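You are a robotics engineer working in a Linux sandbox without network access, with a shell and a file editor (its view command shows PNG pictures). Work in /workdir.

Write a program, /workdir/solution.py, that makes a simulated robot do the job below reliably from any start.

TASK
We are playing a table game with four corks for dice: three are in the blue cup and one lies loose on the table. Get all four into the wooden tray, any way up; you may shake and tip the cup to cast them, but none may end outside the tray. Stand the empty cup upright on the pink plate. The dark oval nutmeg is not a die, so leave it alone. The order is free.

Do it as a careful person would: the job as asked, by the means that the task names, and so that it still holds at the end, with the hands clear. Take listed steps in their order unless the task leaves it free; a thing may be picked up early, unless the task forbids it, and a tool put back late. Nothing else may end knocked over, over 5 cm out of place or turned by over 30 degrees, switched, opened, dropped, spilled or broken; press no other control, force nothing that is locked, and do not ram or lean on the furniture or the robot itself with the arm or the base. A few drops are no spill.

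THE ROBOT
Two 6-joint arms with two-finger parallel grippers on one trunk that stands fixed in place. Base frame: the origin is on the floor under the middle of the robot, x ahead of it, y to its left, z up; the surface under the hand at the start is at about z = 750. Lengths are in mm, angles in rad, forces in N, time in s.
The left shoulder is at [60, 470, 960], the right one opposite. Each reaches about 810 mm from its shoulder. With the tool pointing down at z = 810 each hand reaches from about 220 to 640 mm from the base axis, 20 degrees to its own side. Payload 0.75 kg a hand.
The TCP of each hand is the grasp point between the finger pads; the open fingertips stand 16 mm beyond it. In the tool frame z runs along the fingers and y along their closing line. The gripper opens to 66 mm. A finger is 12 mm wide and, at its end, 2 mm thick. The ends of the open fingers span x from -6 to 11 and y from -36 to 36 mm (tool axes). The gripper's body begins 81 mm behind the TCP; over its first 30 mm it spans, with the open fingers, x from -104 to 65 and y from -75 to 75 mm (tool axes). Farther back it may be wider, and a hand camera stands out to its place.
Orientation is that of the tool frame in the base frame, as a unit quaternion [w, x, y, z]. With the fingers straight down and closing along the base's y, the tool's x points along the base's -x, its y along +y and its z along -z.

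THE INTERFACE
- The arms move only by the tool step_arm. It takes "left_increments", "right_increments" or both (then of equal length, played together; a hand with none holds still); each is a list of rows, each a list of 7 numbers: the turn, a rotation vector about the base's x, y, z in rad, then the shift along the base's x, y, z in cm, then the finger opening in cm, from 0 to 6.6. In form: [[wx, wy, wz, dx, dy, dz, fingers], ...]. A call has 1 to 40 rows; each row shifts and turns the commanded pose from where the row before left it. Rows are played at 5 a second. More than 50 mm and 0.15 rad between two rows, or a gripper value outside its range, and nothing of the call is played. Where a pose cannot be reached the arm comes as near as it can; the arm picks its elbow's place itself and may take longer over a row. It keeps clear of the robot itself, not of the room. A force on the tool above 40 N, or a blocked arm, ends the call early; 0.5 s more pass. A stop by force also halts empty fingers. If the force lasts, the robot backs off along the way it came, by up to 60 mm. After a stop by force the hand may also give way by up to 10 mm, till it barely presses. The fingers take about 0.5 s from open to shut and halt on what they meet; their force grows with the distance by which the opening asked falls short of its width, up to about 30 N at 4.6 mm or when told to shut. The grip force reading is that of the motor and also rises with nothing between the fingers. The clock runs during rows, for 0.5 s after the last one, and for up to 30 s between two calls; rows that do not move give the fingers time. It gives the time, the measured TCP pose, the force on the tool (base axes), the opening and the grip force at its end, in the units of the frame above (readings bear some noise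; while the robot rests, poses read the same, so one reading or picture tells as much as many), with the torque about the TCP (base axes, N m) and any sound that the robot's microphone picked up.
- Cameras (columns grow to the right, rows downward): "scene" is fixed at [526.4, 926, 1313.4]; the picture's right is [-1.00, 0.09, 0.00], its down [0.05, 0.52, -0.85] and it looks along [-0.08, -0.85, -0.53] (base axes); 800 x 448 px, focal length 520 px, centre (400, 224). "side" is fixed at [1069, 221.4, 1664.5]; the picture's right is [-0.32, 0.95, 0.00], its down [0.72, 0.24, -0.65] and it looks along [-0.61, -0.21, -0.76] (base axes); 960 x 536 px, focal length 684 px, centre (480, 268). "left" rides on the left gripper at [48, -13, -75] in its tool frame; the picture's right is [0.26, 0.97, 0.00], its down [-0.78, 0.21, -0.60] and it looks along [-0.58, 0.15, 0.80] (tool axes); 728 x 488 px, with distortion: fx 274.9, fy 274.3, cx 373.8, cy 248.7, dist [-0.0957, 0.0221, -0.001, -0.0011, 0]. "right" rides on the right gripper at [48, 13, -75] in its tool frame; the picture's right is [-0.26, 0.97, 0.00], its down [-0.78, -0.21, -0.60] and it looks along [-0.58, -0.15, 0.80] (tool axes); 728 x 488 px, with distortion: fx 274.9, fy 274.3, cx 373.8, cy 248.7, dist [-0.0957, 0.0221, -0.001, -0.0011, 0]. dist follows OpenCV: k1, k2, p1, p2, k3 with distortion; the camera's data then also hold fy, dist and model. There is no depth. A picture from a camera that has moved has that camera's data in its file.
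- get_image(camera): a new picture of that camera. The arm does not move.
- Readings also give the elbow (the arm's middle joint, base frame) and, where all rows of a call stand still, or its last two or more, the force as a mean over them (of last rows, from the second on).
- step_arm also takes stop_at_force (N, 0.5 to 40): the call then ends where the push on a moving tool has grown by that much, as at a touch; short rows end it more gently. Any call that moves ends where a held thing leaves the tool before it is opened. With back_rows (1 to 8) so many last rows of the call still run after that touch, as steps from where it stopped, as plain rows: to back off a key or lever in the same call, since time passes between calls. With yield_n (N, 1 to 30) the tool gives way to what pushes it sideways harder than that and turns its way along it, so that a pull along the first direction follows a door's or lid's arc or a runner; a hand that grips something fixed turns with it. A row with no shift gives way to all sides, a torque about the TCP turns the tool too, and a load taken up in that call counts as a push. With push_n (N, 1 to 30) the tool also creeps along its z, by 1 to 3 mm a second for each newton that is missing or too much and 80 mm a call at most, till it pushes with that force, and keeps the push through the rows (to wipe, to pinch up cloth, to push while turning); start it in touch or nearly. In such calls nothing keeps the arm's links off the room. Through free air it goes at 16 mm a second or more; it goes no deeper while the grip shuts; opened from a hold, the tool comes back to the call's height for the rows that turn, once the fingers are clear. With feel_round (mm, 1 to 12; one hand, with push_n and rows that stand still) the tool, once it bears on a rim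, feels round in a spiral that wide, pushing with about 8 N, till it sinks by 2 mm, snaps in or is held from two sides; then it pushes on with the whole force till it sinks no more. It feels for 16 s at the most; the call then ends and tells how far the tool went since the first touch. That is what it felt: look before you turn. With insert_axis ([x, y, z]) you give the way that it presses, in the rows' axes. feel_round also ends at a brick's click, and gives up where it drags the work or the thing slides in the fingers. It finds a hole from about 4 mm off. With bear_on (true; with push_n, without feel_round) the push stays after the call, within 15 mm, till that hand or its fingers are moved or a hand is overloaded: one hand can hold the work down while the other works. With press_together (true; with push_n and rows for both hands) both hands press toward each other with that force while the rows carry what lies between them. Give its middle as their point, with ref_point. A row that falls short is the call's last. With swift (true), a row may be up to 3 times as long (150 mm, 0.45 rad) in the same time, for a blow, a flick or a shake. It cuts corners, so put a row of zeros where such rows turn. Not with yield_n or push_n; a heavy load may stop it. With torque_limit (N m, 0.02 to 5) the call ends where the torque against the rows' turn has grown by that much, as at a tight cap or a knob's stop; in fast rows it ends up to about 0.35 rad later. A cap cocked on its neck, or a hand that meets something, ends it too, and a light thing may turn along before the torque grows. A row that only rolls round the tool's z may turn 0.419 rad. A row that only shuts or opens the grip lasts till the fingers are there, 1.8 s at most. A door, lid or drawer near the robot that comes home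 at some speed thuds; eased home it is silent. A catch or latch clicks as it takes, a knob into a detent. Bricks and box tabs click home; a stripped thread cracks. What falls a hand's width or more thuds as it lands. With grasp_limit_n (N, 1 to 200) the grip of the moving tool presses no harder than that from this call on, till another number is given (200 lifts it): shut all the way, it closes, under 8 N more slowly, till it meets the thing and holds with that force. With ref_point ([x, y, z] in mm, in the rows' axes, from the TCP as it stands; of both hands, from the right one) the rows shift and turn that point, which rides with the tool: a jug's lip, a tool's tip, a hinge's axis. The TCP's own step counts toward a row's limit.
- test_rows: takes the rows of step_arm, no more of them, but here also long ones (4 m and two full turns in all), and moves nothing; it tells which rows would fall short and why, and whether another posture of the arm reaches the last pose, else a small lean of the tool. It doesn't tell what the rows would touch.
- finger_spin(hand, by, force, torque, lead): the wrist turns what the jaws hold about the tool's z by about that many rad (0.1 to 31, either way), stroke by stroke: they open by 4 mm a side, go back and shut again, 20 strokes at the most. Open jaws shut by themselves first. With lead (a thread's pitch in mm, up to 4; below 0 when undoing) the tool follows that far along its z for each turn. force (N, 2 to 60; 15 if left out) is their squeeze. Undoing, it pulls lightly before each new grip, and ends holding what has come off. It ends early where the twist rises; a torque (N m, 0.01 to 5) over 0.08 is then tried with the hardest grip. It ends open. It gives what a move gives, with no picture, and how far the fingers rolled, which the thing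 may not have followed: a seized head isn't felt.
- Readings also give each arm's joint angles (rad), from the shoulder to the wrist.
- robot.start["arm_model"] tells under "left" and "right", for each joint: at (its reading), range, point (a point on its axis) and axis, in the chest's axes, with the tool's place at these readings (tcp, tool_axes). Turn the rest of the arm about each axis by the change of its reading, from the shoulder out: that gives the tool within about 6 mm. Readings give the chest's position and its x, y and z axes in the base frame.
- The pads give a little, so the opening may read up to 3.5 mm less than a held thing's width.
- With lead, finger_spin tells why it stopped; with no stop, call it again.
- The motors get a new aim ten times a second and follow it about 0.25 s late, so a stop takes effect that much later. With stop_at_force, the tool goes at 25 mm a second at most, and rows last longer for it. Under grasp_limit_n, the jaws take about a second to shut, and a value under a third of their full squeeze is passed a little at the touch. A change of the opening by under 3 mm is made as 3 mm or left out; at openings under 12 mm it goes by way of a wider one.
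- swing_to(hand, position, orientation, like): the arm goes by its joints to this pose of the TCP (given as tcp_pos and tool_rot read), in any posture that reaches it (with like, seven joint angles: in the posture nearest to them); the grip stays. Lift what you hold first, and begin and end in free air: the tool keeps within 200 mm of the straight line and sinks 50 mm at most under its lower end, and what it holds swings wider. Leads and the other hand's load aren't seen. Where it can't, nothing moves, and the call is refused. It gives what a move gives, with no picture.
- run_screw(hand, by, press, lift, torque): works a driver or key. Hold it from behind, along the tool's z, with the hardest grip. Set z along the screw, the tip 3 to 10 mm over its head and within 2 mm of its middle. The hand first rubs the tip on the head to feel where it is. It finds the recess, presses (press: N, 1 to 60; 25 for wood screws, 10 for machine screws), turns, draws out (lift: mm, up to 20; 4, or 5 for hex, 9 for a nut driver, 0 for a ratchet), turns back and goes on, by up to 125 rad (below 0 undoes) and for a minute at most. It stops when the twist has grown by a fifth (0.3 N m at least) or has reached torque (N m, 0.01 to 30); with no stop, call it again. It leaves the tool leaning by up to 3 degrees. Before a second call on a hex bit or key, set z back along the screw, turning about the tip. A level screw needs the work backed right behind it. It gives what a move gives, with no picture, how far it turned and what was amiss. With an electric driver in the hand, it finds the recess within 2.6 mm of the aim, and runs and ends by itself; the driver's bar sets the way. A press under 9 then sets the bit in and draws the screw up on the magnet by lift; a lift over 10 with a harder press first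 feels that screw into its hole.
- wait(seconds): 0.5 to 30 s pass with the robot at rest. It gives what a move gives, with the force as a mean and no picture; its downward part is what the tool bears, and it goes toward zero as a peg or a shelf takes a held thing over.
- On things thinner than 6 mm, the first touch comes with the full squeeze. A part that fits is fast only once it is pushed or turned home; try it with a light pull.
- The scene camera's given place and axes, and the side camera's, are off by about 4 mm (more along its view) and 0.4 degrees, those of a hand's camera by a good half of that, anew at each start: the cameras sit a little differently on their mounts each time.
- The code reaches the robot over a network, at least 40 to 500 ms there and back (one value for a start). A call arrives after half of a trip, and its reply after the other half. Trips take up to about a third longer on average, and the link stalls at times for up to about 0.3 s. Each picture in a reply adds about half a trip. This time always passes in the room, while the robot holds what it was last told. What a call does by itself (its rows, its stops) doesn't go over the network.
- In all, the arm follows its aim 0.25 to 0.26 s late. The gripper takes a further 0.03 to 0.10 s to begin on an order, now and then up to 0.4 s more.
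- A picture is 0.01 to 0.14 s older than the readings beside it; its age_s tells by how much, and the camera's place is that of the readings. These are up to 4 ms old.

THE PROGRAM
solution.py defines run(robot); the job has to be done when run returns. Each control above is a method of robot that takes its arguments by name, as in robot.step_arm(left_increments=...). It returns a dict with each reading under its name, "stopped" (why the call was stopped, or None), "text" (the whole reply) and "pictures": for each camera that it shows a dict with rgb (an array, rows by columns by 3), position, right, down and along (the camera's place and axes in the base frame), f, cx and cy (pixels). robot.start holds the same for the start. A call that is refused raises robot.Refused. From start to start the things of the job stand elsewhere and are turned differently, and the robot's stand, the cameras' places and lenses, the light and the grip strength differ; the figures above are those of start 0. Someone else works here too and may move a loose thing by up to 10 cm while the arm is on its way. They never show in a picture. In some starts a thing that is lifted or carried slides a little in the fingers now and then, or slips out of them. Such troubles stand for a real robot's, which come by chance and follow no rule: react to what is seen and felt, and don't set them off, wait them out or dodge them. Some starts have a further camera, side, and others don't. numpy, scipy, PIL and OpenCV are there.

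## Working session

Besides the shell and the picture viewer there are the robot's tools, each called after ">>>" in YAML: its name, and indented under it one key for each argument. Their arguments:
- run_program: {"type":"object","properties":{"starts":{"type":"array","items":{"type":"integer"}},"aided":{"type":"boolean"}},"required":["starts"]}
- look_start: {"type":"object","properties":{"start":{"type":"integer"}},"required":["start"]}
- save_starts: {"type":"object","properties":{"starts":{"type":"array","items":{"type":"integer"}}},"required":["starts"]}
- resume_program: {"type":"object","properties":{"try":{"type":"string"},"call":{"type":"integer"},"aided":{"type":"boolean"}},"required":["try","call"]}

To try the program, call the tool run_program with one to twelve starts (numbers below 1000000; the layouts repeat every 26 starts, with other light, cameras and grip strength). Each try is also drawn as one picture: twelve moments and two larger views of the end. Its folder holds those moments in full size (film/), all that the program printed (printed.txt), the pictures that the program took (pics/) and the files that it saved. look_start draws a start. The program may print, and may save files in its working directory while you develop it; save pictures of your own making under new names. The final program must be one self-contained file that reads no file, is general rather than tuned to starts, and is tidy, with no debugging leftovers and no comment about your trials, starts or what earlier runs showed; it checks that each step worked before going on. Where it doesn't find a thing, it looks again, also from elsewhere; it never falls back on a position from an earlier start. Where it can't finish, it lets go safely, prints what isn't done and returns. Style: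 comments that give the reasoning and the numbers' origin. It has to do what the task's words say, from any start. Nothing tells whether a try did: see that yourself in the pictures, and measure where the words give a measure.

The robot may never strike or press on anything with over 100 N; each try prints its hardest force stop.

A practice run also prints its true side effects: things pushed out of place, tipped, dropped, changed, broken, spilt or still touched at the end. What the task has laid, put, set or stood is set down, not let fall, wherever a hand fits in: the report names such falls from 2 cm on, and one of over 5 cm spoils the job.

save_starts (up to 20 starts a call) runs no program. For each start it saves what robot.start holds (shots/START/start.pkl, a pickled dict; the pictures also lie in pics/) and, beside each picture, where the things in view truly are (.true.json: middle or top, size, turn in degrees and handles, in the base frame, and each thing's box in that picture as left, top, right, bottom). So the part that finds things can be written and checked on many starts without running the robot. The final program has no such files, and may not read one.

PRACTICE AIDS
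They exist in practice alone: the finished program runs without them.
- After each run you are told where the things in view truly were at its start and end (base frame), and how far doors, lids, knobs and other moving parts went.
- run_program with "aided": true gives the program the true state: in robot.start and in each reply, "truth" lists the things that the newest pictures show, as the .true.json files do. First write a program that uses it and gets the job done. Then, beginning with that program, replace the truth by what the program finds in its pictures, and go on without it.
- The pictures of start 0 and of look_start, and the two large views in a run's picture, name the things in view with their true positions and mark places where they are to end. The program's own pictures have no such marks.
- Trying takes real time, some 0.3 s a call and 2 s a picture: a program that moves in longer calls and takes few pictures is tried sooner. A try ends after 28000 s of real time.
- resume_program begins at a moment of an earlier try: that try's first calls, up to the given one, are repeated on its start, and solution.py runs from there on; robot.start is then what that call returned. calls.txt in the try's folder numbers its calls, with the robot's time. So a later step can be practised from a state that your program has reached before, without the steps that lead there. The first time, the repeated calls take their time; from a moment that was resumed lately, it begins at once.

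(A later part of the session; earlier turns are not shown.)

```bash
cd /workdir && wc -l src/*.py && cat build.sh && cat sub.py && cat src/a_vision.py
```

```text
  526 src/a_vision.py
  343 src/b_world.py
  273 src/c_arm.py
  571 src/d_job.py
   81 src/z_harness.py
 1794 total
#!/bin/bash
# build.sh dev|noside|final
cd /workdir
cat src/a_vision.py src/b_world.py src/c_arm.py src/d_job.py > core.py
cp core.py solution.py
if [ "$1" != final ]; then echo "NOSIDE = $([ "$1" = noside ] && echo True || echo False)" >> solution.py; [ -n "$2" ] && cat $2 >> solution.py; cat src/z_harness.py >> solution.py; fi
python3 -c "import ast;ast.parse(open('solution.py').read())"
def sub(f,a,b):
    s=open(f).read(); assert s.count(a)==1,(f,a,s.count(a)); open(f,'w').write(s.replace(a,b))
A='src/a_vision.py'; B='src/b_world.py'; C='src/c_arm.py'; D='src/d_job.py'; Z='src/z_harness.py'
"""Get four corks into the tray and stand the empty cup on the plate.

The loose cork is picked up and set down in the tray. The cup is wider than the jaws,
so it is pinched by its handle, rolled over low above the tray and stood on the plate.

Things are found by fitting their known outlines to edges in the pictures. The same fit
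tells where the hand truly is, which the motors' readings miss by up to 3 cm, and a Kalman
filter carries that from picture to picture. After each step the table is looked over
again, and what is seen decides the next step.

Lengths are in mm and angles in rad, in the base frame unless noted.
"""
from collections import namedtuple
from functools import partial
from itertools import islice, product
from operator import itemgetter

import cv2
import numpy as np
from scipy.linalg import block_diag
from scipy.optimize import linear_sum_assignment
from scipy.spatial import ConvexHull
from scipy.spatial.transform import Rotation

UP = np.array([0.0, 0.0, 1.0])
TABLE = 750.0
first = itemgetter(0)


class Stuck(Exception):
    """A step did not work; the message tells which."""


# ---------------------------------------------------------------- geometry

def turn(vector):
    return cv2.Rodrigues(np.asarray(vector, float))[0]


def turn_vector(matrix):
    return Rotation.from_matrix(matrix).as_rotvec()


def length(v):
    return np.linalg.norm(v, axis=-1)


def unit(v):
    return v / (length(v)[..., None] + 1e-9)


def apart(a, b):
    """Level distance."""
    return length((a - b)[..., :2])


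def wrap(angle):
    return (angle + np.pi) % (2 * np.pi) - np.pi


def heading(angle):
    return np.stack([np.cos(angle), np.sin(angle), np.zeros_like(angle)], -1)


def spokes(count):
    return heading(np.arange(count) * 2 * np.pi / count)


def grid(middle, reach, step):
    """Level grid of places within reach of middle."""
    ticks = np.arange(-(reach // step), reach // step + 1) * step
    shifts = np.stack(np.meshgrid(ticks, ticks, [0.0]), -1).reshape(-1, 3)
    return middle + shifts[length(shifts) <= reach]


def solid(corners):
    """A convex body, as the planes of its faces."""
    return np.unique(ConvexHull(np.array(corners, float)).equations.round(4), axis=0)


def placed(faces, rotation, origin):
    normals = faces[:, :3] @ rotation.T
    return np.c_[normals, faces[:, 3] - normals @ origin]


def gaps(points, solids):
    """Lower bound of the gap between each point and the solids."""
    return np.min([(points @ faces[:, :3].T + faces[:, 3]).max(-1) for faces in solids], 0, initial=np.inf)


def clearance(points, solids):
    return gaps(points, solids).min()


def hidden(points, eye, solids):
    """Which points a solid hides. Solids are shrunk by 1.5 so as not to hide their own edges."""
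    result = np.zeros(len(points), bool)
    for faces in solids:
        at_point = points @ faces[:, :3].T + faces[:, 3] + 1.5
        slope = (eye - points) @ faces[:, :3].T
        cut = -at_point / np.where(slope == 0, 1e-9, slope)
        enters = np.where(slope < 0, cut, 0).max(1, initial=0)
        result |= enters < np.where(slope >= 0, cut, 1).min(1, initial=1)
    return result


# ---------------------------------------------------------------- outlines

# Colour cues, as weights on log RGB: their steps across an edge depend on neither
# exposure nor colour cast. PINK is balanced to read alike on light and on brown wood.
LIGHT = np.array([0.4, 0.5, 0.1])
BLUE = np.array([-1.0, 0.0, 1.0])
PINK = np.array([1.0, -1.55, 0.55])
TAN = np.array([0.5, 0.5, -1.0])

# An outline is an array of edge points. Each has a place, the edge's direction there,
# the side toward which its colour cue drops, and that cue.
POINT, ALONG, OUTWARD, CUE = range(4)


def edge_points(*fields):
    return np.stack(np.broadcast_arrays(*fields), -2).astype(float)


def line(a, b, outward, cue, step):
    a, b = np.array(a, float), np.array(b, float)
    count = max(2, int(length(b - a) / step))
    return edge_points(a + np.outer((np.arange(count) + 0.5) / count, b - a), unit(b - a), outward, cue)


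def ring(radius, z, count, cue):
    out = spokes(count)
    return edge_points(out * radius + z * UP, np.cross(UP, out), out, cue)


def flanks(low, high, eye, cue):
    """The two lines where a cone between two (radius, z) turns away from the eye."""
    slope = (high[0] - low[0]) / (high[1] - low[1])
    cosine = (low[0] + slope * (eye[2] - low[1])) / max(length(eye[:2]), 1e-6)
    if abs(cosine) > 0.95:
        return []
    sides = heading(np.arctan2(eye[1], eye[0]) + np.array([1, -1]) * np.arccos(cosine))
    return [line(out * low[0] + UP * low[1], out * high[0] + UP * high[1], out - slope * UP, cue, 4)
            for out in sides]


def near_side(rim, slope, eye):
    """Which points of a cone's rim lie on the part of its wall that faces the eye."""
    return np.sum((rim[:, OUTWARD] - slope * UP) * (eye - rim[:, POINT]), 1) > 0


class Thing:
    """A rigid thing. State: its place, its yaw, its tilt toward that yaw, and its spin about its own z.

    All sizes were measured in calibrated pictures.
    """
    shapes = ()
    FEET = np.zeros((1, 3))  # points that the table is sure to bear
    DOUBT = (40.0, 40.0, 1.0, 0.3, 0.0, 0.0)  # of a newly found thing: it stands on a known level
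    DRIFT = (0.7, 0.7, 0.1, 0.002, 0.0, 0.0)  # from one picture to the next

    def __init__(self, place=(0, 0, 0), yaw=0.0, tilt=0.0, spin=0.0):
        self.state = np.array([*place, yaw, tilt, spin], float)

    place = property(lambda self: self.state[:3].copy())
    yaw = property(lambda self: self.state[3])
    tilt = property(lambda self: self.state[4])
    spin = property(lambda self: self.state[5])

    @property
    def rotation(self):
        return turn(UP * self.yaw) @ turn([0, self.tilt, 0]) @ turn(UP * self.spin)

    @property
    def turn_axes(self):
        """The axes of yaw, tilt and spin, as columns."""
        return np.c_[UP, heading(self.yaw + np.pi / 2), self.rotation[:, 2]]

    def at(self, points):
        """From the thing's own frame to the base frame."""
        return points @ self.rotation.T + self.place

    def solids(self):
        return [placed(shape, self.rotation, self.place) for shape in self.shapes]

    def outline(self, eye):
        rotation = self.rotation
        edges = np.concatenate(self.edges((eye - self.place) @ rotation))
        edges[:, :CUE] = edges[:, :CUE] @ rotation.T
        edges[:, POINT] += self.place
        return edges

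    def likely(self, view, places):
        """A quick test that spares most places the comparison with the outline."""
        return view.shows(view.project(places))


class Plate(Thing):
    RADIUS, HEIGHT, WELL = 88.0, 13.5, 7.0
    shapes = [solid(np.r_[spokes(16) * 60, spokes(16) * RADIUS + HEIGHT * UP])]

    def edges(self, eye):
        return [ring(self.RADIUS, self.HEIGHT, 48, PINK)]

    def likely(self, view, places):
        inner, outer = (view.colours(places[:, None] + spokes(8) * r + self.HEIGHT * UP) @ PINK for r in (65, 115))
        return np.median(inner, 1) > np.median(outer, 1) + 0.04


class Cup(Thing):
    """Its origin is the middle of the foot, and its yaw points along the handle."""
    DRIFT = (0.7, 0.7, 0.1, 0.02, 0.0, 0.0)
    RADIUS, HEIGHT, FOOT, TUBE = 42.8, 65.7, 20.0, 3.4
    BELLY, MIDDLE = (36.5, 28.0), HEIGHT / 2 * UP
    HANDLE = np.array([[46, 0, 57.5], [54, 0, 57.5], [62, 0, 53], [64.5, 0, 43], [60, 0, 33]])
    CORNERS = np.r_[spokes(20) * FOOT, spokes(20) * BELLY[0] + BELLY[1] * UP, spokes(20) * RADIUS + HEIGHT * UP]
    SHELL = np.r_[CORNERS, HANDLE]
    shapes = [solid(CORNERS)]
    handle_shape = solid(list(product((35, 70), (-4, 4), (22, 61))))
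    NEAR_RIM = ring(RADIUS, HEIGHT, 48, LIGHT + 0.5 * BLUE)  # the lit rim against the duller outer wall
    handle_support = 0.0  # how well the handle has shown; 0 where it hasn't

    @property
    def middle(self):
        return self.at(self.MIDDLE)

    def handle_solid(self):
        return placed(self.handle_shape, self.rotation, self.place)

    def edges(self, eye):
        rim = ring(self.RADIUS, self.HEIGHT, 48, BLUE)
        near = near_side(rim, 0.1, eye)
        if eye[2] > self.HEIGHT + 8:
            rim[near] = self.NEAR_RIM[near]
        else:
            rim = rim[near]
            rim[:, OUTWARD] = UP
        parts = [rim] + flanks(self.BELLY, (self.RADIUS - 0.5, self.HEIGHT), eye, BLUE - 0.3 * LIGHT)
        return parts + self.handle_edges(eye) if self.handle_support and not self.tilt else parts

    def handle_edges(self, eye):
        parts = []
        for a, b in zip(self.HANDLE, self.HANDLE[1:]):
            side = unit(np.cross(b - a, eye - a)) * self.TUBE
            parts += [line(a + s, b + s, s, BLUE, 3) for s in (side, -side)]
        edges = np.concatenate(parts)
        # Against the cup it has no edge, and right beside the cup's outline it would borrow that.
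        edges = edges[~hidden(edges[:, POINT], 2 * edges[:, POINT] - eye, [self.shapes[0] - [0, 0, 0, 5]])]
        return [edges if len(edges) >= 9 else edges[:0]]  # a few stray points would latch on to the rim

    def likely(self, view, places):
        inner, outer = (view.colours(places[:, None] + spokes(8) * r + self.HEIGHT * UP) @ BLUE for r in (30, 90))
        steep = unit(view.eye - places - self.HEIGHT * UP)[:, 2] > 0.3  # a flatter view leaves the distance open
        return steep & (np.median(inner, 1) > np.maximum(np.median(outer, 1) + 0.2, 0.05))


class Handle(Cup):
    """The handle alone, to find which way it points."""
    POINTS = 22  # of its whole outline

    def edges(self, eye):
        return self.handle_edges(eye)


class HeldCup(Cup):
    """In the air no shadow blurs the foot, which shows best how the cup leans."""
    NECK = (22.0, 7.0)

    def edges(self, eye):
        foot = ring(self.FOOT, 0.0, 60, BLUE - 0.3 * LIGHT)
        foot = foot[near_side(foot, 0.0, eye) == (eye[2] > 0)]
        foot[:, OUTWARD] = -UP
        return super().edges(eye) + [foot] + flanks(self.NECK, self.BELLY, eye, BLUE - 0.3 * LIGHT)


class TippedCup(HeldCup):
    """A cup that has fallen over, or that leans on something."""
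    DOUBT = (40.0, 40.0, 4.0, 0.3, 0.2, 0.3)
    DRIFT = (0.7, 0.7, 0.3, 0.02, 0.02, 0.02)
    TILTS = (0.45, 1.04, 1.41)  # propped on a cork or an edge; on the lower cone; on the upper one
    NEAR_RIM = ring(Cup.RADIUS - 2, Cup.HEIGHT, 48, -LIGHT)  # the dark inside against the lit outer wall

    @classmethod
    def resting(cls, yaw, tilt):
        """The cup that lies so, with its middle above the origin. A handle that doesn't show is on top."""
        cup = cls(yaw=yaw, tilt=tilt)
        return cls(-np.r_[cup.middle[:2], cup.at(cls.CORNERS)[:, 2].min()], yaw, tilt, np.pi)

    def likely(self, view, places):
        inner, outer = (view.colours(places[:, None] + 36 * UP + r * spokes(8) @ view.axes) @ BLUE for r in (18, 60))
        steep = unit(view.eye - places - 36 * UP)[:, 2] > 0.3
        return steep & (np.median(inner, 1) > np.maximum(np.median(outer, 1) + 0.2, 0.0))


class Tray(Thing):
    """Its long side lies along its yaw. The end walls rise to a crest in the middle."""
    LONG, WIDE, WALL = 229.2, 153.8, 9.8  # half length, half width, wall thickness
    FLOOR, SIDE, END, CREST = 9.0, 43.3, 60.7, 81.0  # three heights, half width of the crest
    FEET = np.array(list(product((-180, 180), (-110, 110), [0])))
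    shapes = ([solid(list(product((-229, 229), (s * 144, s * 154), (0, 43)))) for s in (1, -1)]
              + [solid([[s * x, t * y, z] for x in (219, 229) for t in (1, -1)
                        for y, z in ((154, 0), (154, 43), (81, 61))]) for s in (1, -1)])

    def edges(self, eye):
        # Light comes from above, so every upright face is darker than the level one it meets.
        parts = []
        for out, (far, half) in zip(spokes(4), [(self.LONG, self.WIDE), (self.WIDE, self.LONG)] * 2):
            frame = np.array([out, np.cross(UP, out), UP])
            inner, span = far - self.WALL, half - self.WALL
            top = [(-span, self.SIDE), (span, self.SIDE)]
            if far == self.LONG:
                top[1:1] = [(-self.CREST, self.END), (self.CREST, self.END)]
            runs = []
            if eye @ out > far + 15:
                runs = [(far, top, -UP, LIGHT), (far, [(-half, 0), (half, 0)], out, -LIGHT)]
            elif eye @ out < inner - 15:
                runs = [(inner, top, -UP, LIGHT), (far, top, out + UP, TAN - 0.5 * LIGHT),
                        (inner, [(-span, self.FLOOR), (span, self.FLOOR)], UP, LIGHT)]
            for depth, corners, outward, cue in runs:
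                points = np.array([(depth, *corner) for corner in corners]) @ frame
                parts += [line(a, b, outward, cue, 14) for a, b in zip(points, points[1:])]
        return parts

    def room(self, places):
        """How far the places lie within the inner walls; below zero outside."""
        local = np.abs((places - self.place) @ self.rotation)
        return np.minimum(self.LONG - local[..., 0], self.WIDE - local[..., 1]) - self.WALL


class Cork(Thing):
    """A blunt cone about its middle; with tilt 0 the wide end is up.

    Its outline is faint against wood, so it is found by its shading instead.
    """
    WIDE, NARROW, HALF = 11.0, 8.7, 14.0
    LYING = np.pi / 2 - (WIDE - NARROW) / (2 * HALF)
    shapes = [solid(np.r_[spokes(20) * NARROW - HALF * UP, spokes(20) * WIDE + HALF * UP])]
    # Measured steps in log RGB to a face that looks up: from the table, the tray's floor, the plate.
    TONES = np.array([[-0.13, -0.17, -0.29], [0.17, 0.22, 0.20], [0.31, 0.50, 0.18]])
    SIDE = np.array([0.48, 0.44, 0.42])  # an upright face has this share of that face's RGB

    @property
    def lying(self):
        return abs(self.tilt - self.LYING) < 0.5

    @property
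    def rest_height(self):
        return (self.WIDE + self.NARROW) / 2 if self.lying else self.HALF

    def render(self, eye, surface, step, blur):
        """The cork and a margin of ground, on a grid across the line of sight.

        Gives the grid's points from the middle, their log RGB against lit ground, their weights,
        and which of them are on the cork.
        """
        sight = unit(self.place - eye)
        across = unit(np.cross(sight, [1.0, 0.0, 0.0]))
        ticks = np.arange(-24.0, 25.0)
        points = np.stack(np.meshgrid(ticks, ticks), -1) @ [across, np.cross(sight, across)]
        rays, faces = self.place + points - eye, self.solids()[0]
        slope = rays @ faces[:, :3].T
        cut = -(faces @ [*eye, 1]) / np.where(slope == 0, 1e-9, slope)
        enters = np.where(slope < 0, cut, 0)
        hit = enters.max(-1) < np.where(slope >= 0, cut, np.inf).min(-1)
        shade = np.log(self.SIDE + (1 - self.SIDE) * np.maximum(faces[enters.argmax(-1), 2:3], -0.05))
        # Its shadow falls to an unknown side; on average it darkens the ground by 0.4 and fades within 10.
        ground = self.place + points + rays * ((-self.rest_height - points[..., 2]) / rays[..., 2])[..., None]
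        shadow = np.exp(-np.maximum(gaps(ground + self.rest_height * UP, [faces]), -5) / 7)
        colours = np.where(hit[..., None], self.TONES[surface] + shade, -0.4 * shadow[..., None])
        margin = cv2.distanceTransform(np.uint8(~hit), cv2.DIST_L2, 3) < 5
        weights = np.where(hit, 1.0, margin / (1 + 6 * shadow))[::step, ::step]
        keep = weights > 0
        colours = cv2.GaussianBlur(colours, (0, 0), blur)[::step, ::step]
        return points[::step, ::step][keep], colours[keep], weights[keep] / weights.sum(), hit[::step, ::step][keep]


class Fingers(Thing):
    """In the tool frame: the two straight edges of each finger that its hand's camera sees."""
    DOUBT = (3.0, 3.0, 3.0, 0.0, 0.0, 0.0)
    # Cross-sections of a finger: z, span in x, thickness.
    SECTIONS = ((16, (-4, 10), 3), (-15, (-13, 15), 16), (-35, (-20, 20), 32), (-60, (-28, 26), 42))
    EDGE_ENDS = np.array([[9.2, 2, 13], [14.9, 14.3, -15], [-2.5, 0.2, 13], [-17.8, 4.4, -30]])

    def __init__(self, gap):
        super().__init__()
        self.gap = gap

    def corners(self, side):
        return [[x, side * (self.gap / 2 + y), z]
                for z, span, thickness in self.SECTIONS for x in span for y in (0, thickness)]

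    def edges(self, eye):
        parts = []
        for side in (1, -1):
            a, b, c, d = (self.EDGE_ENDS + [0, self.gap / 2, 0]) * [1, side, 1]
            parts += [line(a, b, [1, side, 0.5], -LIGHT, 2.5), line(c, d, [0, -side, 0], -LIGHT, 3.5)]
        return parts


# ---------------------------------------------------------------- pictures

class View:
    """A picture, with the best present guess of where its camera was."""

    def __init__(self, picture):
        rgb = np.asarray(picture["rgb"], np.float32)
        self.log = np.log(cv2.GaussianBlur(rgb, (0, 0), 0.7) + 20)  # 20 tames the grain in the dark
        self.size = np.array(rgb.shape[1::-1])
        self.eye = np.array(picture["position"], float)
        self.axes = np.array([picture[key] for key in ("right", "down", "along")], float)
        self.focal = np.array([picture["f"], picture.get("fy", picture["f"])])
        self.centre = np.array([picture["cx"], picture["cy"]])
        self.dist = np.array(picture.get("dist", np.zeros(5)), float)
        self.free = np.zeros(rgb.shape[:2], bool)
        self.free[3:-3, 3:-3] = True

    def covered(self, solids, margin=0.0):
        """Mask of the pixels that these solids cover when grown by margin."""
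        coarse = np.stack(np.meshgrid(*(np.arange(1.5, n, 4) for n in self.size)), -1)
        mask = hidden(self.eye + 2000 * self.rays(coarse), self.eye, [faces - [0, 0, 0, margin] for faces in solids])
        return cv2.resize(mask.reshape(coarse.shape[:2]).astype(np.float32), tuple(self.size)) > 0.5

    def project(self, points):
        local = (points - self.eye) @ self.axes.T
        flat = np.clip(local[..., :2] / np.maximum(local[..., 2:], 1.0), -4, 4)
        k1, k2, p1, p2, k3 = self.dist
        r2 = np.sum(flat * flat, -1, keepdims=True)
        gain = 1 + r2 * (k1 + r2 * (k2 + r2 * k3)) + 2 * (flat @ [p2, p1])[..., None]
        return (flat * gain + r2 * [p2, p1]) * self.focal + self.centre

    def rays(self, pixels):
        flat = (np.reshape(pixels, (-1, 1, 2)) - self.centre) / self.focal
        flat = cv2.undistortPoints(flat, np.eye(3), self.dist)[:, 0]
        return np.c_[flat, np.ones(len(flat))] @ self.axes

    def scale(self, place):
        """Pixels a mm."""
        return self.focal[0] / max((place - self.eye) @ self.axes[2], 30.0)

    def lookup(self, mask, pixels):
        index = np.clip(np.rint(pixels), 0, self.size - 1).astype(int)
        return mask[index[..., 1], index[..., 0]]

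    def shows(self, pixels):
        return self.lookup(self.free, pixels)

    def sample(self, pixels):
        """Log RGB at a table of pixels; in chunks, since remap takes under 32768 rows."""
        return np.concatenate([cv2.remap(self.log, chunk.astype(np.float32), None, cv2.INTER_LINEAR,
                                         borderMode=cv2.BORDER_REPLICATE)
                               for chunk in np.array_split(pixels, 1 + len(pixels) // 30000)])

    def colours(self, points):
        return self.sample(self.project(points))

    def visible(self, thing, others=()):
        """The part of a thing's outline that should show, and its share of the whole."""
        edges = thing.outline(self.eye)
        edges = edges[~hidden(edges[:, POINT], self.eye, thing.solids())]
        solids = [faces for other in others if other is not thing for faces in other.solids()]
        seen = self.shows(self.project(edges[:, POINT])) & ~hidden(edges[:, POINT], self.eye, solids)
        return edges[seen], seen.sum() / max(len(seen), 1)

    def normals(self, edges):
        """Pixels of the edge points, and the direction across each in which its cue drops."""
        pixels = self.project(edges[:, POINT])
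        along, outward = (self.project(edges[:, POINT] + 0.5 * unit(edges[:, k])) - pixels for k in (ALONG, OUTWARD))
        normals = unit(along)[:, ::-1] * [1, -1]
        return pixels, normals * np.sign(np.sum(normals * outward, 1, keepdims=True))

    def measure(self, edges, spread):
        """Look for each edge point within about spread pixels.

        Gives how many pixels off it lies, how sure that is (0 to 1), and the pixels
        that it moves for each mm along x, y and z.
        """
        pixels, normals = self.normals(edges)
        reach = np.ceil(2.5 * spread) + 2
        steps = np.arange(-reach, reach + 0.1, 0.5)
        cue = np.einsum("nsc,nc->ns", self.sample(pixels[:, None] + normals[:, None] * steps[:, None]), edges[:, CUE])
        drop = np.maximum(cue[:, :-4] - cue[:, 4:], 0)  # over two pixels
        before, drop, after, steps = drop[:, :-2], drop[:, 1:-1], drop[:, 2:], steps[3:-3]
        peaks = drop * (drop >= np.maximum(before, after))
        best = np.arange(len(edges)), np.argmax(peaks ** 2 * np.exp(-0.5 * (steps / spread) ** 2), 1)
        bend = np.maximum(2 * drop[best] - before[best] - after[best], 1e-6)
        offsets = steps[best[1]] + np.clip(0.25 * (after[best] - before[best]) / bend, -0.5, 0.5)
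        moved = self.project(edges[:, None, POINT] + 0.1 * np.eye(3)) - pixels[:, None]
        # Wood grain makes steps of about 0.03, the things' edges of 0.1 and more.
        return offsets, np.minimum(peaks[best] / 0.1, 1) ** 2, np.einsum("nkc,nc->nk", moved, normals) / 0.1

    def support(self, thing, others=()):
        """The share of a thing's showing outline that has an edge under it, and the share that shows."""
        edges, share = self.visible(thing, others)
        if len(edges) < 8:
            return 0.0, 0.0
        slack = 1.0 + 0.7 * self.scale(thing.place)  # a pixel of blur and 0.7 mm of model error
        offsets, sure, _ = self.measure(edges, slack)
        return float(np.mean(sure * np.exp(-0.5 * (offsets / slack) ** 2))), share

    def cells(self, places):
        """Groups of places with nearly the same line of sight, from which a thing looks the same."""
        cells = np.floor(places[:, :2] / (0.2 * length(places - self.eye).min(initial=np.inf))) @ [1000, 1]
        return [cells == cell for cell in np.unique(cells)]

    def sweep(self, thing, places, step):
        """Rough score, up to 1, of the thing's outline at each place of a grid with this step."""
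        scores = np.zeros(len(places))
        for members in self.cells(places):
            thing.state[:3] = places[members].mean(0)
            edges = thing.outline(self.eye)
            edges = edges[~hidden(edges[:, POINT], self.eye, thing.solids())]
            edges = edges[::1 + len(edges) // 60]
            if len(edges) < 8:
                continue
            across = self.normals(edges)[1] * max(1.2, 0.6 * step * self.scale(thing.place))
            pixels = self.project(edges[:, POINT] + (places[members] - thing.place)[:, None])
            scores[members] = self.agreement(pixels, across, edges[:, CUE])
        return scores

    def agreement(self, pixels, across, cues):
        """For each row of outline pixels, how well the cues drop across them."""
        drop = np.sum((self.sample(pixels - across) - self.sample(pixels + across)) * cues, -1)
        seen = self.shows(pixels)
        return np.sum(seen * np.clip(drop / 0.25, -0.5, 1), 1) / np.maximum(seen.sum(1), 0.6 * len(cues))
```

```bash
cd /workdir && cat src/b_world.py
```

```text
# ---------------------------------------------------------------- what is known of the table

class Belief:
    """Kalman filter over the states of its members: cameras and things."""

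    def __init__(self, *members):
        self.members, self.cov = [], np.zeros((0, 0))
        for member in members:
            self.add(member)

    def span(self, member):
        start = sum(len(m.state) for m in self.members[:self.members.index(member)])
        return slice(start, start + len(member.state))

    def add(self, member):
        self.members.append(member)
        self.cov = block_diag(self.cov, np.diag(np.square(member.DOUBT)))

    def remove(self, member):
        self.cov = np.delete(np.delete(self.cov, self.span(member), 0), self.span(member), 1)
        self.members.remove(member)

    def loosen(self, member, doubt):
        self.cov[self.span(member), self.span(member)] += np.diag(np.square(doubt))

    @property
    def mean(self):
        return np.concatenate([member.state for member in self.members])

    @mean.setter
    def mean(self, values):
        for member in self.members:
            member.state = values[self.span(member)].copy()

    def fit(self, view, things, spread, camera=None, screens=(), head_start=None):
        """Draw the things' outlines onto the picture's edges, from about spread pixels off.

        Moves the members' states, the camera's too if one is given, and returns the new covariance.
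        """
        prior, cov = self.mean, self.cov
        if head_start is not None:
            self.mean = prior + head_start
        for spread in [*np.geomspace(max(spread, 2.0), 2.0, 2 + int(spread / 2)), 2.0]:
            if camera:
                gain = camera.locate(view)
            rows, misses = [], []
            for thing in things:
                edges, _ = view.visible(thing, [*things, *screens])
                if len(edges) < 8:
                    continue
                offsets, sure, pull = view.measure(edges, spread)
                row = np.zeros((len(edges), len(prior)))
                row[:, self.span(thing)] = np.c_[pull, np.cross(edges[:, POINT] - thing.place, pull) @ thing.turn_axes]
                if camera:
                    row[:, self.span(camera)] = -np.c_[pull, np.cross(edges[:, POINT] - view.eye, pull)] @ gain
                # Neighbouring points share their errors, so each is trusted less than its sharpness suggests.
                noise = np.hypot(spread, 0.8 * length(pull))
                weight = np.sqrt(sure) / (1 + (offsets / (0.7 * noise)) ** 2) / noise
                rows.append(row * weight[:, None])
                misses.append(offsets * weight)
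            if not rows:
                break
            rows, misses = np.concatenate(rows), np.concatenate(misses)
            cov = np.linalg.solve(np.eye(len(prior)) + self.cov @ rows.T @ rows, self.cov)
            self.mean = prior + cov @ rows.T @ (misses + rows @ (self.mean - prior))
        if camera:
            camera.locate(view)
        return (cov + cov.T) / 2


class FixedCamera:
    """State: shift and turn from its given place, which is off by about 4 mm and 0.4 degrees."""
    DOUBT = (5.0,) * 3 + (0.006,) * 3
    DRIFT = (0.3,) * 3 + (0.0003,) * 3

    def __init__(self, name, picture):
        self.name, self.given, self.state = name, View(picture), np.zeros(6)

    def view(self, picture):
        return View(picture)

    def locate(self, view):
        """Put the view where the state says; give its shift and turn for each unit of state."""
        view.eye, view.axes = self.given.eye + self.state[:3], self.given.axes @ turn(self.state[3:]).T
        return np.eye(6)


class World:
    """Where the cup, the plate and the tray are, and where the cameras truly are."""
    MIDDLE, REACH = np.array([520.0, 50.0, TABLE]), 580  # covers all that the arms can get at, and the tray
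    # The support of a true outline is 0.6 to 0.95, that of a wrong one about 0.2; that of
    # the cup in a wrong posture reaches 0.6.
    SURE, FOUND, LOST = 0.7, 0.5, 0.3

    def __init__(self, cameras):
        self.belief = Belief(*cameras)
        self.known = {}

    cup = property(lambda self: self.known.get(Cup))
    plate = property(lambda self: self.known.get(Plate))
    tray = property(lambda self: self.known.get(Tray))
    things = property(lambda self: list(self.known.values()))

    def forget(self, kind):
        if kind in self.known:
            self.belief.remove(self.known.pop(kind))

    def learn(self, thing):
        kind = Cup if isinstance(thing, Cup) else type(thing)
        self.forget(kind)
        self.known[kind] = thing
        self.belief.add(thing)

    def surface(self, places):
        """What a thing at these places would rest on: 0 the table, 1 the tray, 2 the plate."""
        index = np.zeros(np.shape(places)[:-1], int)
        if self.tray:
            index = np.where(self.tray.room(places) > -Tray.WALL, 1, index)
        if self.plate:
            index = np.where(apart(places, self.plate.place) < Plate.RADIUS, 2, index)
        return index

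    def ground(self, places):
        return TABLE + np.array([0.0, Tray.FLOOR, Plate.WELL])[self.surface(places)]

    def take_in(self, camera, picture, held_cup=None):
        """Bring everything up to date with a picture. The view's seen lists the kinds that it confirms."""
        view = camera.view(picture)
        for member in (camera, *self.things):
            self.belief.loosen(member, member.DRIFT)
        camera.locate(view)
        if held_cup:
            view.free &= ~view.covered(held_cup.solids(), 5.0)

        # A trial fit places the camera well enough to tell which things are not where they were.
        prior, before = self.belief.mean, camera.state
        self.align(view, camera)
        aligned = {member: member.state for member in self.belief.members}
        view.seen, found = set(), []
        for kind in (Tray, Plate) if held_cup else (Tray, Plate, Cup):
            thing = self.known.get(kind)
            support, share = view.support(thing, self.things) if thing else (0.0, 1.0)
            for model in (Cup, TippedCup) if kind is Cup else (kind,):
                if support < self.SURE and share > 0.3:
                    other, better = self.search(view, model, thing)
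                    if better > max(self.FOUND, support + 0.15):
                        found.append(other)
                        support = better
            if support > self.LOST:
                view.seen.add(kind)
        self.belief.mean = prior
        for thing in found:
            self.learn(thing)
        head_start = np.concatenate([aligned.get(m, m.state) - m.state for m in self.belief.members])
        seen = [thing for kind, thing in self.known.items() if kind in view.seen]
        self.belief.cov = self.belief.fit(view, seen, 3, camera, self.things, head_start)
        return view

    def align(self, view, camera):
        """Fit from the best of many guesses that are drawn from the present doubt."""
        parts = [(thing, view.visible(thing, self.things)[0]) for thing in self.things]
        parts = [(thing, edges[::1 + len(edges) // 60]) for thing, edges in parts if len(edges) >= 8]
        if not parts:
            return
        prior = self.belief.mean
        guesses = np.random.default_rng(0).multivariate_normal(0 * prior, self.belief.cov, 3000, check_valid="ignore")
        guesses[0] = 0
        moves = guesses[:, self.belief.span(camera)] @ camera.locate(view).T
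        points = np.concatenate([edges[:, POINT] + guesses[:, None, self.belief.span(thing)][..., :3]
                                 for thing, edges in parts], 1)
        pixels = view.project(points - moves[:, None, :3] - np.cross(moves[:, None, 3:], points - view.eye))
        edges = np.concatenate([edges for _, edges in parts])
        spread = np.clip(0.5 * np.median(length(pixels - pixels[0])), 3, 8)
        scores = view.agreement(pixels, view.normals(edges)[1] * spread, edges[:, CUE])
        results = []
        for guess in guesses[[0, *np.argsort(-scores)[:int(spread) - 1]]]:
            self.belief.mean = prior
            self.belief.fit(view, self.things, spread, camera, head_start=guess)
            results.append((sum(view.support(thing, self.things)[0] * len(edges) for thing, edges in parts),
                            self.belief.mean))
        self.belief.mean = max(results, key=first)[1]
        camera.locate(view)

    def search(self, view, model, known):
        """The best match for a cup, plate or tray in the view, and its support."""
        step = {Plate: 10, Tray: 18}.get(model, 7)
        places = grid(self.MIDDLE, self.REACH, step)
        if issubclass(model, Cup):  # it may have slipped from the hand onto anything
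            places[:, 2] = self.ground(places)
        elif known:  # someone may have moved it by 10 cm
            places = places[apart(places, known.place) < 140]
        places = places[model().likely(view, places)]
        if model is TippedCup:
            guesses = [TippedCup.resting(*angles) for angles in product(np.arange(0, 2 * np.pi, 0.3), model.TILTS)]
        else:
            guesses = [model(yaw=yaw) for yaw in (np.arange(0, np.pi, 0.1) if model is Tray else [(known or model()).yaw])]
        hits = []
        for guess in guesses:
            origins = places + guess.place
            scores = view.sweep(guess, origins, step)
            hits += [(scores[i], model(origins[i], *guess.state[3:])) for i in np.argsort(-scores)[:3]]
        others = [thing for thing in self.things if thing is not known]
        best = None, 0.0
        for _, thing in sorted(hits, key=first, reverse=True)[:6]:
            Belief(thing).fit(view, [thing], 0.7 * step * view.scale(thing.place), screens=others)
            support, share = view.support(thing, others)
            # A tipped cup has the freedom to fit a part of an upright one, or the whole with no tilt.
            doubtful = model is TippedCup and (share < 0.7 or support < 0.6 or thing.tilt < 0.2)
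            if share > 0.4 and support > best[1] and not doubtful:
                best = thing, support
        return best

    def find_handle(self, view):
        """Turn the cup to where its handle shows; only a near view from above can tell."""
        cup = self.cup
        if view.scale(cup.place) < 0.6 or apart(view.eye, cup.place) > 1.5 * (view.eye - cup.place)[2]:
            return
        axis, fits = np.eye(6)[5 if cup.tilt else 3], []
        for angle in np.arange(-np.pi, np.pi, 0.03):
            handle = Handle(cup.place, *(cup.state + angle * axis)[3:])
            fits.append((view.support(handle)[0] * len(view.visible(handle)[0]) / Handle.POINTS, angle))
        support, angle = max(fits)
        view.hfit, view.hfits = (support, angle), fits
        if support > max(cup.handle_support, 0.35):  # wrong angles stay under 0.3
            cup.handle_support = support
            if abs(angle) > 0.06:
                cup.state += angle * axis
                self.belief.loosen(cup, 0.1 * axis)

    def corks(self, view):
        """The corks outside the cup that the view shows."""
        search = CorkSearch(self, view)
        return search.among(grid(self.MIDDLE, self.REACH, 3.5), 0.62, search.has_colour)

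    def follow(self, view, cork):
        """The same cork as a nearer view shows it, or None. The hand's shadow rules out a test of colour."""
        found = CorkSearch(self, view).among(grid(cork.place, 20, 3.5), 0.5, bool)
        return min(found, key=lambda other: apart(other.place, cork.place), default=None)

    def cup_is_empty(self, view):
        """Whether the view shows nothing tan in the cup; None where it can't tell."""
        if self.cup.tilt:
            return None
        mouth = self.cup.place + Cup.HEIGHT * UP
        inside = grid(mouth, Cup.RADIUS - 8, 2)
        slant = np.arctan2(apart(view.eye, mouth), (view.eye - mouth)[2])
        if slant > 1.1 or view.shows(view.project(inside)).mean() < 0.9:
            return None
        if np.mean(view.colours(inside[None]) @ BLUE < -0.15) > 0.015:
            return False
        return True if slant < 0.6 else None  # from 0.7 on the rim can hide a cork on the bottom


class CorkSearch:
    """Finds the corks in one view by comparing it with rendered ones, the clearest first."""
    CUES = np.c_[LIGHT, 1.5 * TAN, 1.5 * PINK]  # hue counts for more, as shadows leave it alone

    def __init__(self, world, view):
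        self.world, self.view = world, view
        self.screens = [faces for thing in (world.cup, world.tray) if thing for faces in thing.solids()]
        # Things and their shadows don't count as the ground around a cork.
        self.clutter = view.covered([faces for thing in world.things for faces in thing.solids()], 12.0)
        self.postures = [Cork(), Cork(tilt=np.pi)] + [Cork(yaw=k * 2 * np.pi / 9, tilt=Cork.LYING) for k in range(9)]

    def among(self, places, least, test):
        """The corks there that pass the test. A cork scores 0.7 to 0.95, a shadow up to 0.6, wood grain less."""
        places, corks = self.possible(places), []
        scores = self.rough_scores(places)
        for _ in range(16):
            if not len(places) or scores.max() < least - 0.1:
                break
            near = apart(places, places[scores.max(0).argmax()]) < 15
            score, cork = max((self.fit(self.postures[k], places[near][scores[k, near].argmax()])
                               for k in {0, 1, *np.argsort(-scores[:, near].max(1))[:2]}), key=first)
            cork.support = score
            if score > least and test(cork):
                corks.append(cork)
                self.screens += cork.solids()
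                self.clutter |= self.view.covered(cork.solids(), 4.0)
                around = apart(places, cork.place) < 50
                scores[:, around] = self.rough_scores(places[around])
                near = gaps(places + 10 * UP, cork.solids()) < 7
            places, scores = places[~near], scores[:, ~near]
        return corks

    def possible(self, places):
        view = self.view
        places[:, 2] = self.world.ground(places)
        # From too far or too flat a cork can't be told from a shadow.
        sight = view.eye - places
        places = places[(length(sight) < 600) & (unit(sight)[:, 2] > 0.45) & view.shows(view.project(places + 12 * UP))]
        places = places[~hidden(places + 12 * UP, view.eye, self.screens) & (gaps(places + 12 * UP, self.screens) > 5)]
        if not len(places):
            return places
        # Every cork shows a dark face or a shadow.
        light = view.colours(places[:, None] + 10 * UP + np.r_[6 * spokes(6), 12 * spokes(10)] @ view.axes) @ LIGHT
        return places[np.ptp(light, axis=1) > 0.35]

    def rough_scores(self, places):
        scores, surface = np.zeros((len(self.postures), len(places))), self.world.surface(places)
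        for cell in self.view.cells(places):
            for group in (cell & (surface == index) for index in np.unique(surface[cell])):
                scores[:, group] = [self.match(like, places[group], 4, []) for like in self.postures]
        return scores

    def fit(self, like, place):
        """The score of the best match close to this posture and place, and that cork."""
        places, fits = grid(place, 3, 1.0), []
        for yaw in like.yaw + np.add.outer([0, np.pi], [-0.12, 0, 0.12]).ravel() if like.lying else [0.0]:
            scores = self.match(Cork(yaw=yaw, tilt=like.tilt), places, 2, self.screens)
            fits.append((scores.max(), Cork(places[scores.argmax()] + like.rest_height * UP, yaw, like.tilt)))
        return max(fits, key=first)

    def match(self, like, places, step, screens):
        """For each place on the ground, the share of the picture's variance that such a cork explains."""
        view = self.view
        like.state[:3] = places.mean(0) + like.rest_height * UP
        blur = np.hypot(1.1 / view.scale(like.place), 0.35 * step)  # of the lens, and for the grid
        points, colours, weights, on_cork = like.render(view.eye, self.world.surface(places[0]), step, blur)
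        pixels = view.project(places[:, None] + like.rest_height * UP + points)
        weights = weights * view.shows(pixels) * ~hidden(like.place + points, view.eye, screens) + 1e-9
        share = weights.sum(1)
        weights[view.lookup(self.clutter, pixels) & ~on_cork] *= 0.15
        weights /= weights.sum(1, keepdims=True)
        seen, wanted = ((values - np.sum(weights[..., None] * values, 1, keepdims=True)) @ self.CUES
                        for values in (view.sample(pixels), colours))
        total, both, own = (np.einsum("nm,nmc,nmc->n", weights, a, b) + 1e-9
                            for a, b in ((seen, seen), (seen, wanted), (wanted, wanted)))
        gain = np.clip(both / own, 0.75, 1.3)  # the cameras differ that much in contrast
        return (2 * gain * both - gain ** 2 * own) / total * np.minimum(share / 0.85, 1)

    def has_colour(self, cork):
        """The nutmeg, knots and shadows are less tan than a cork by 0.15, and corners of wood are lighter."""
        points, colours, _, on_cork = cork.render(self.view.eye, 0, 2, 0.5)
        around = cork.place - cork.rest_height * UP + 32 * spokes(24)
        shown = self.view.shows(self.view.project(around)) & ~hidden(around, self.view.eye, self.screens)
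        if not shown.any():
            return False
        top = np.median((self.view.colours(around[None])[0] + Cork.TONES[self.world.surface(around)])[shown], 0)
        miss = np.median((self.view.colours(cork.place + points[None])[0] - colours)[on_cork], 0) + Cork.TONES[0] - top
        light, tan, pink = cork.feat = miss @ np.c_[LIGHT, TAN, PINK]
        return abs(light) < 0.3 and tan - 0.3 * max(light, 0) > -0.1 and abs(pink) < 0.1
```

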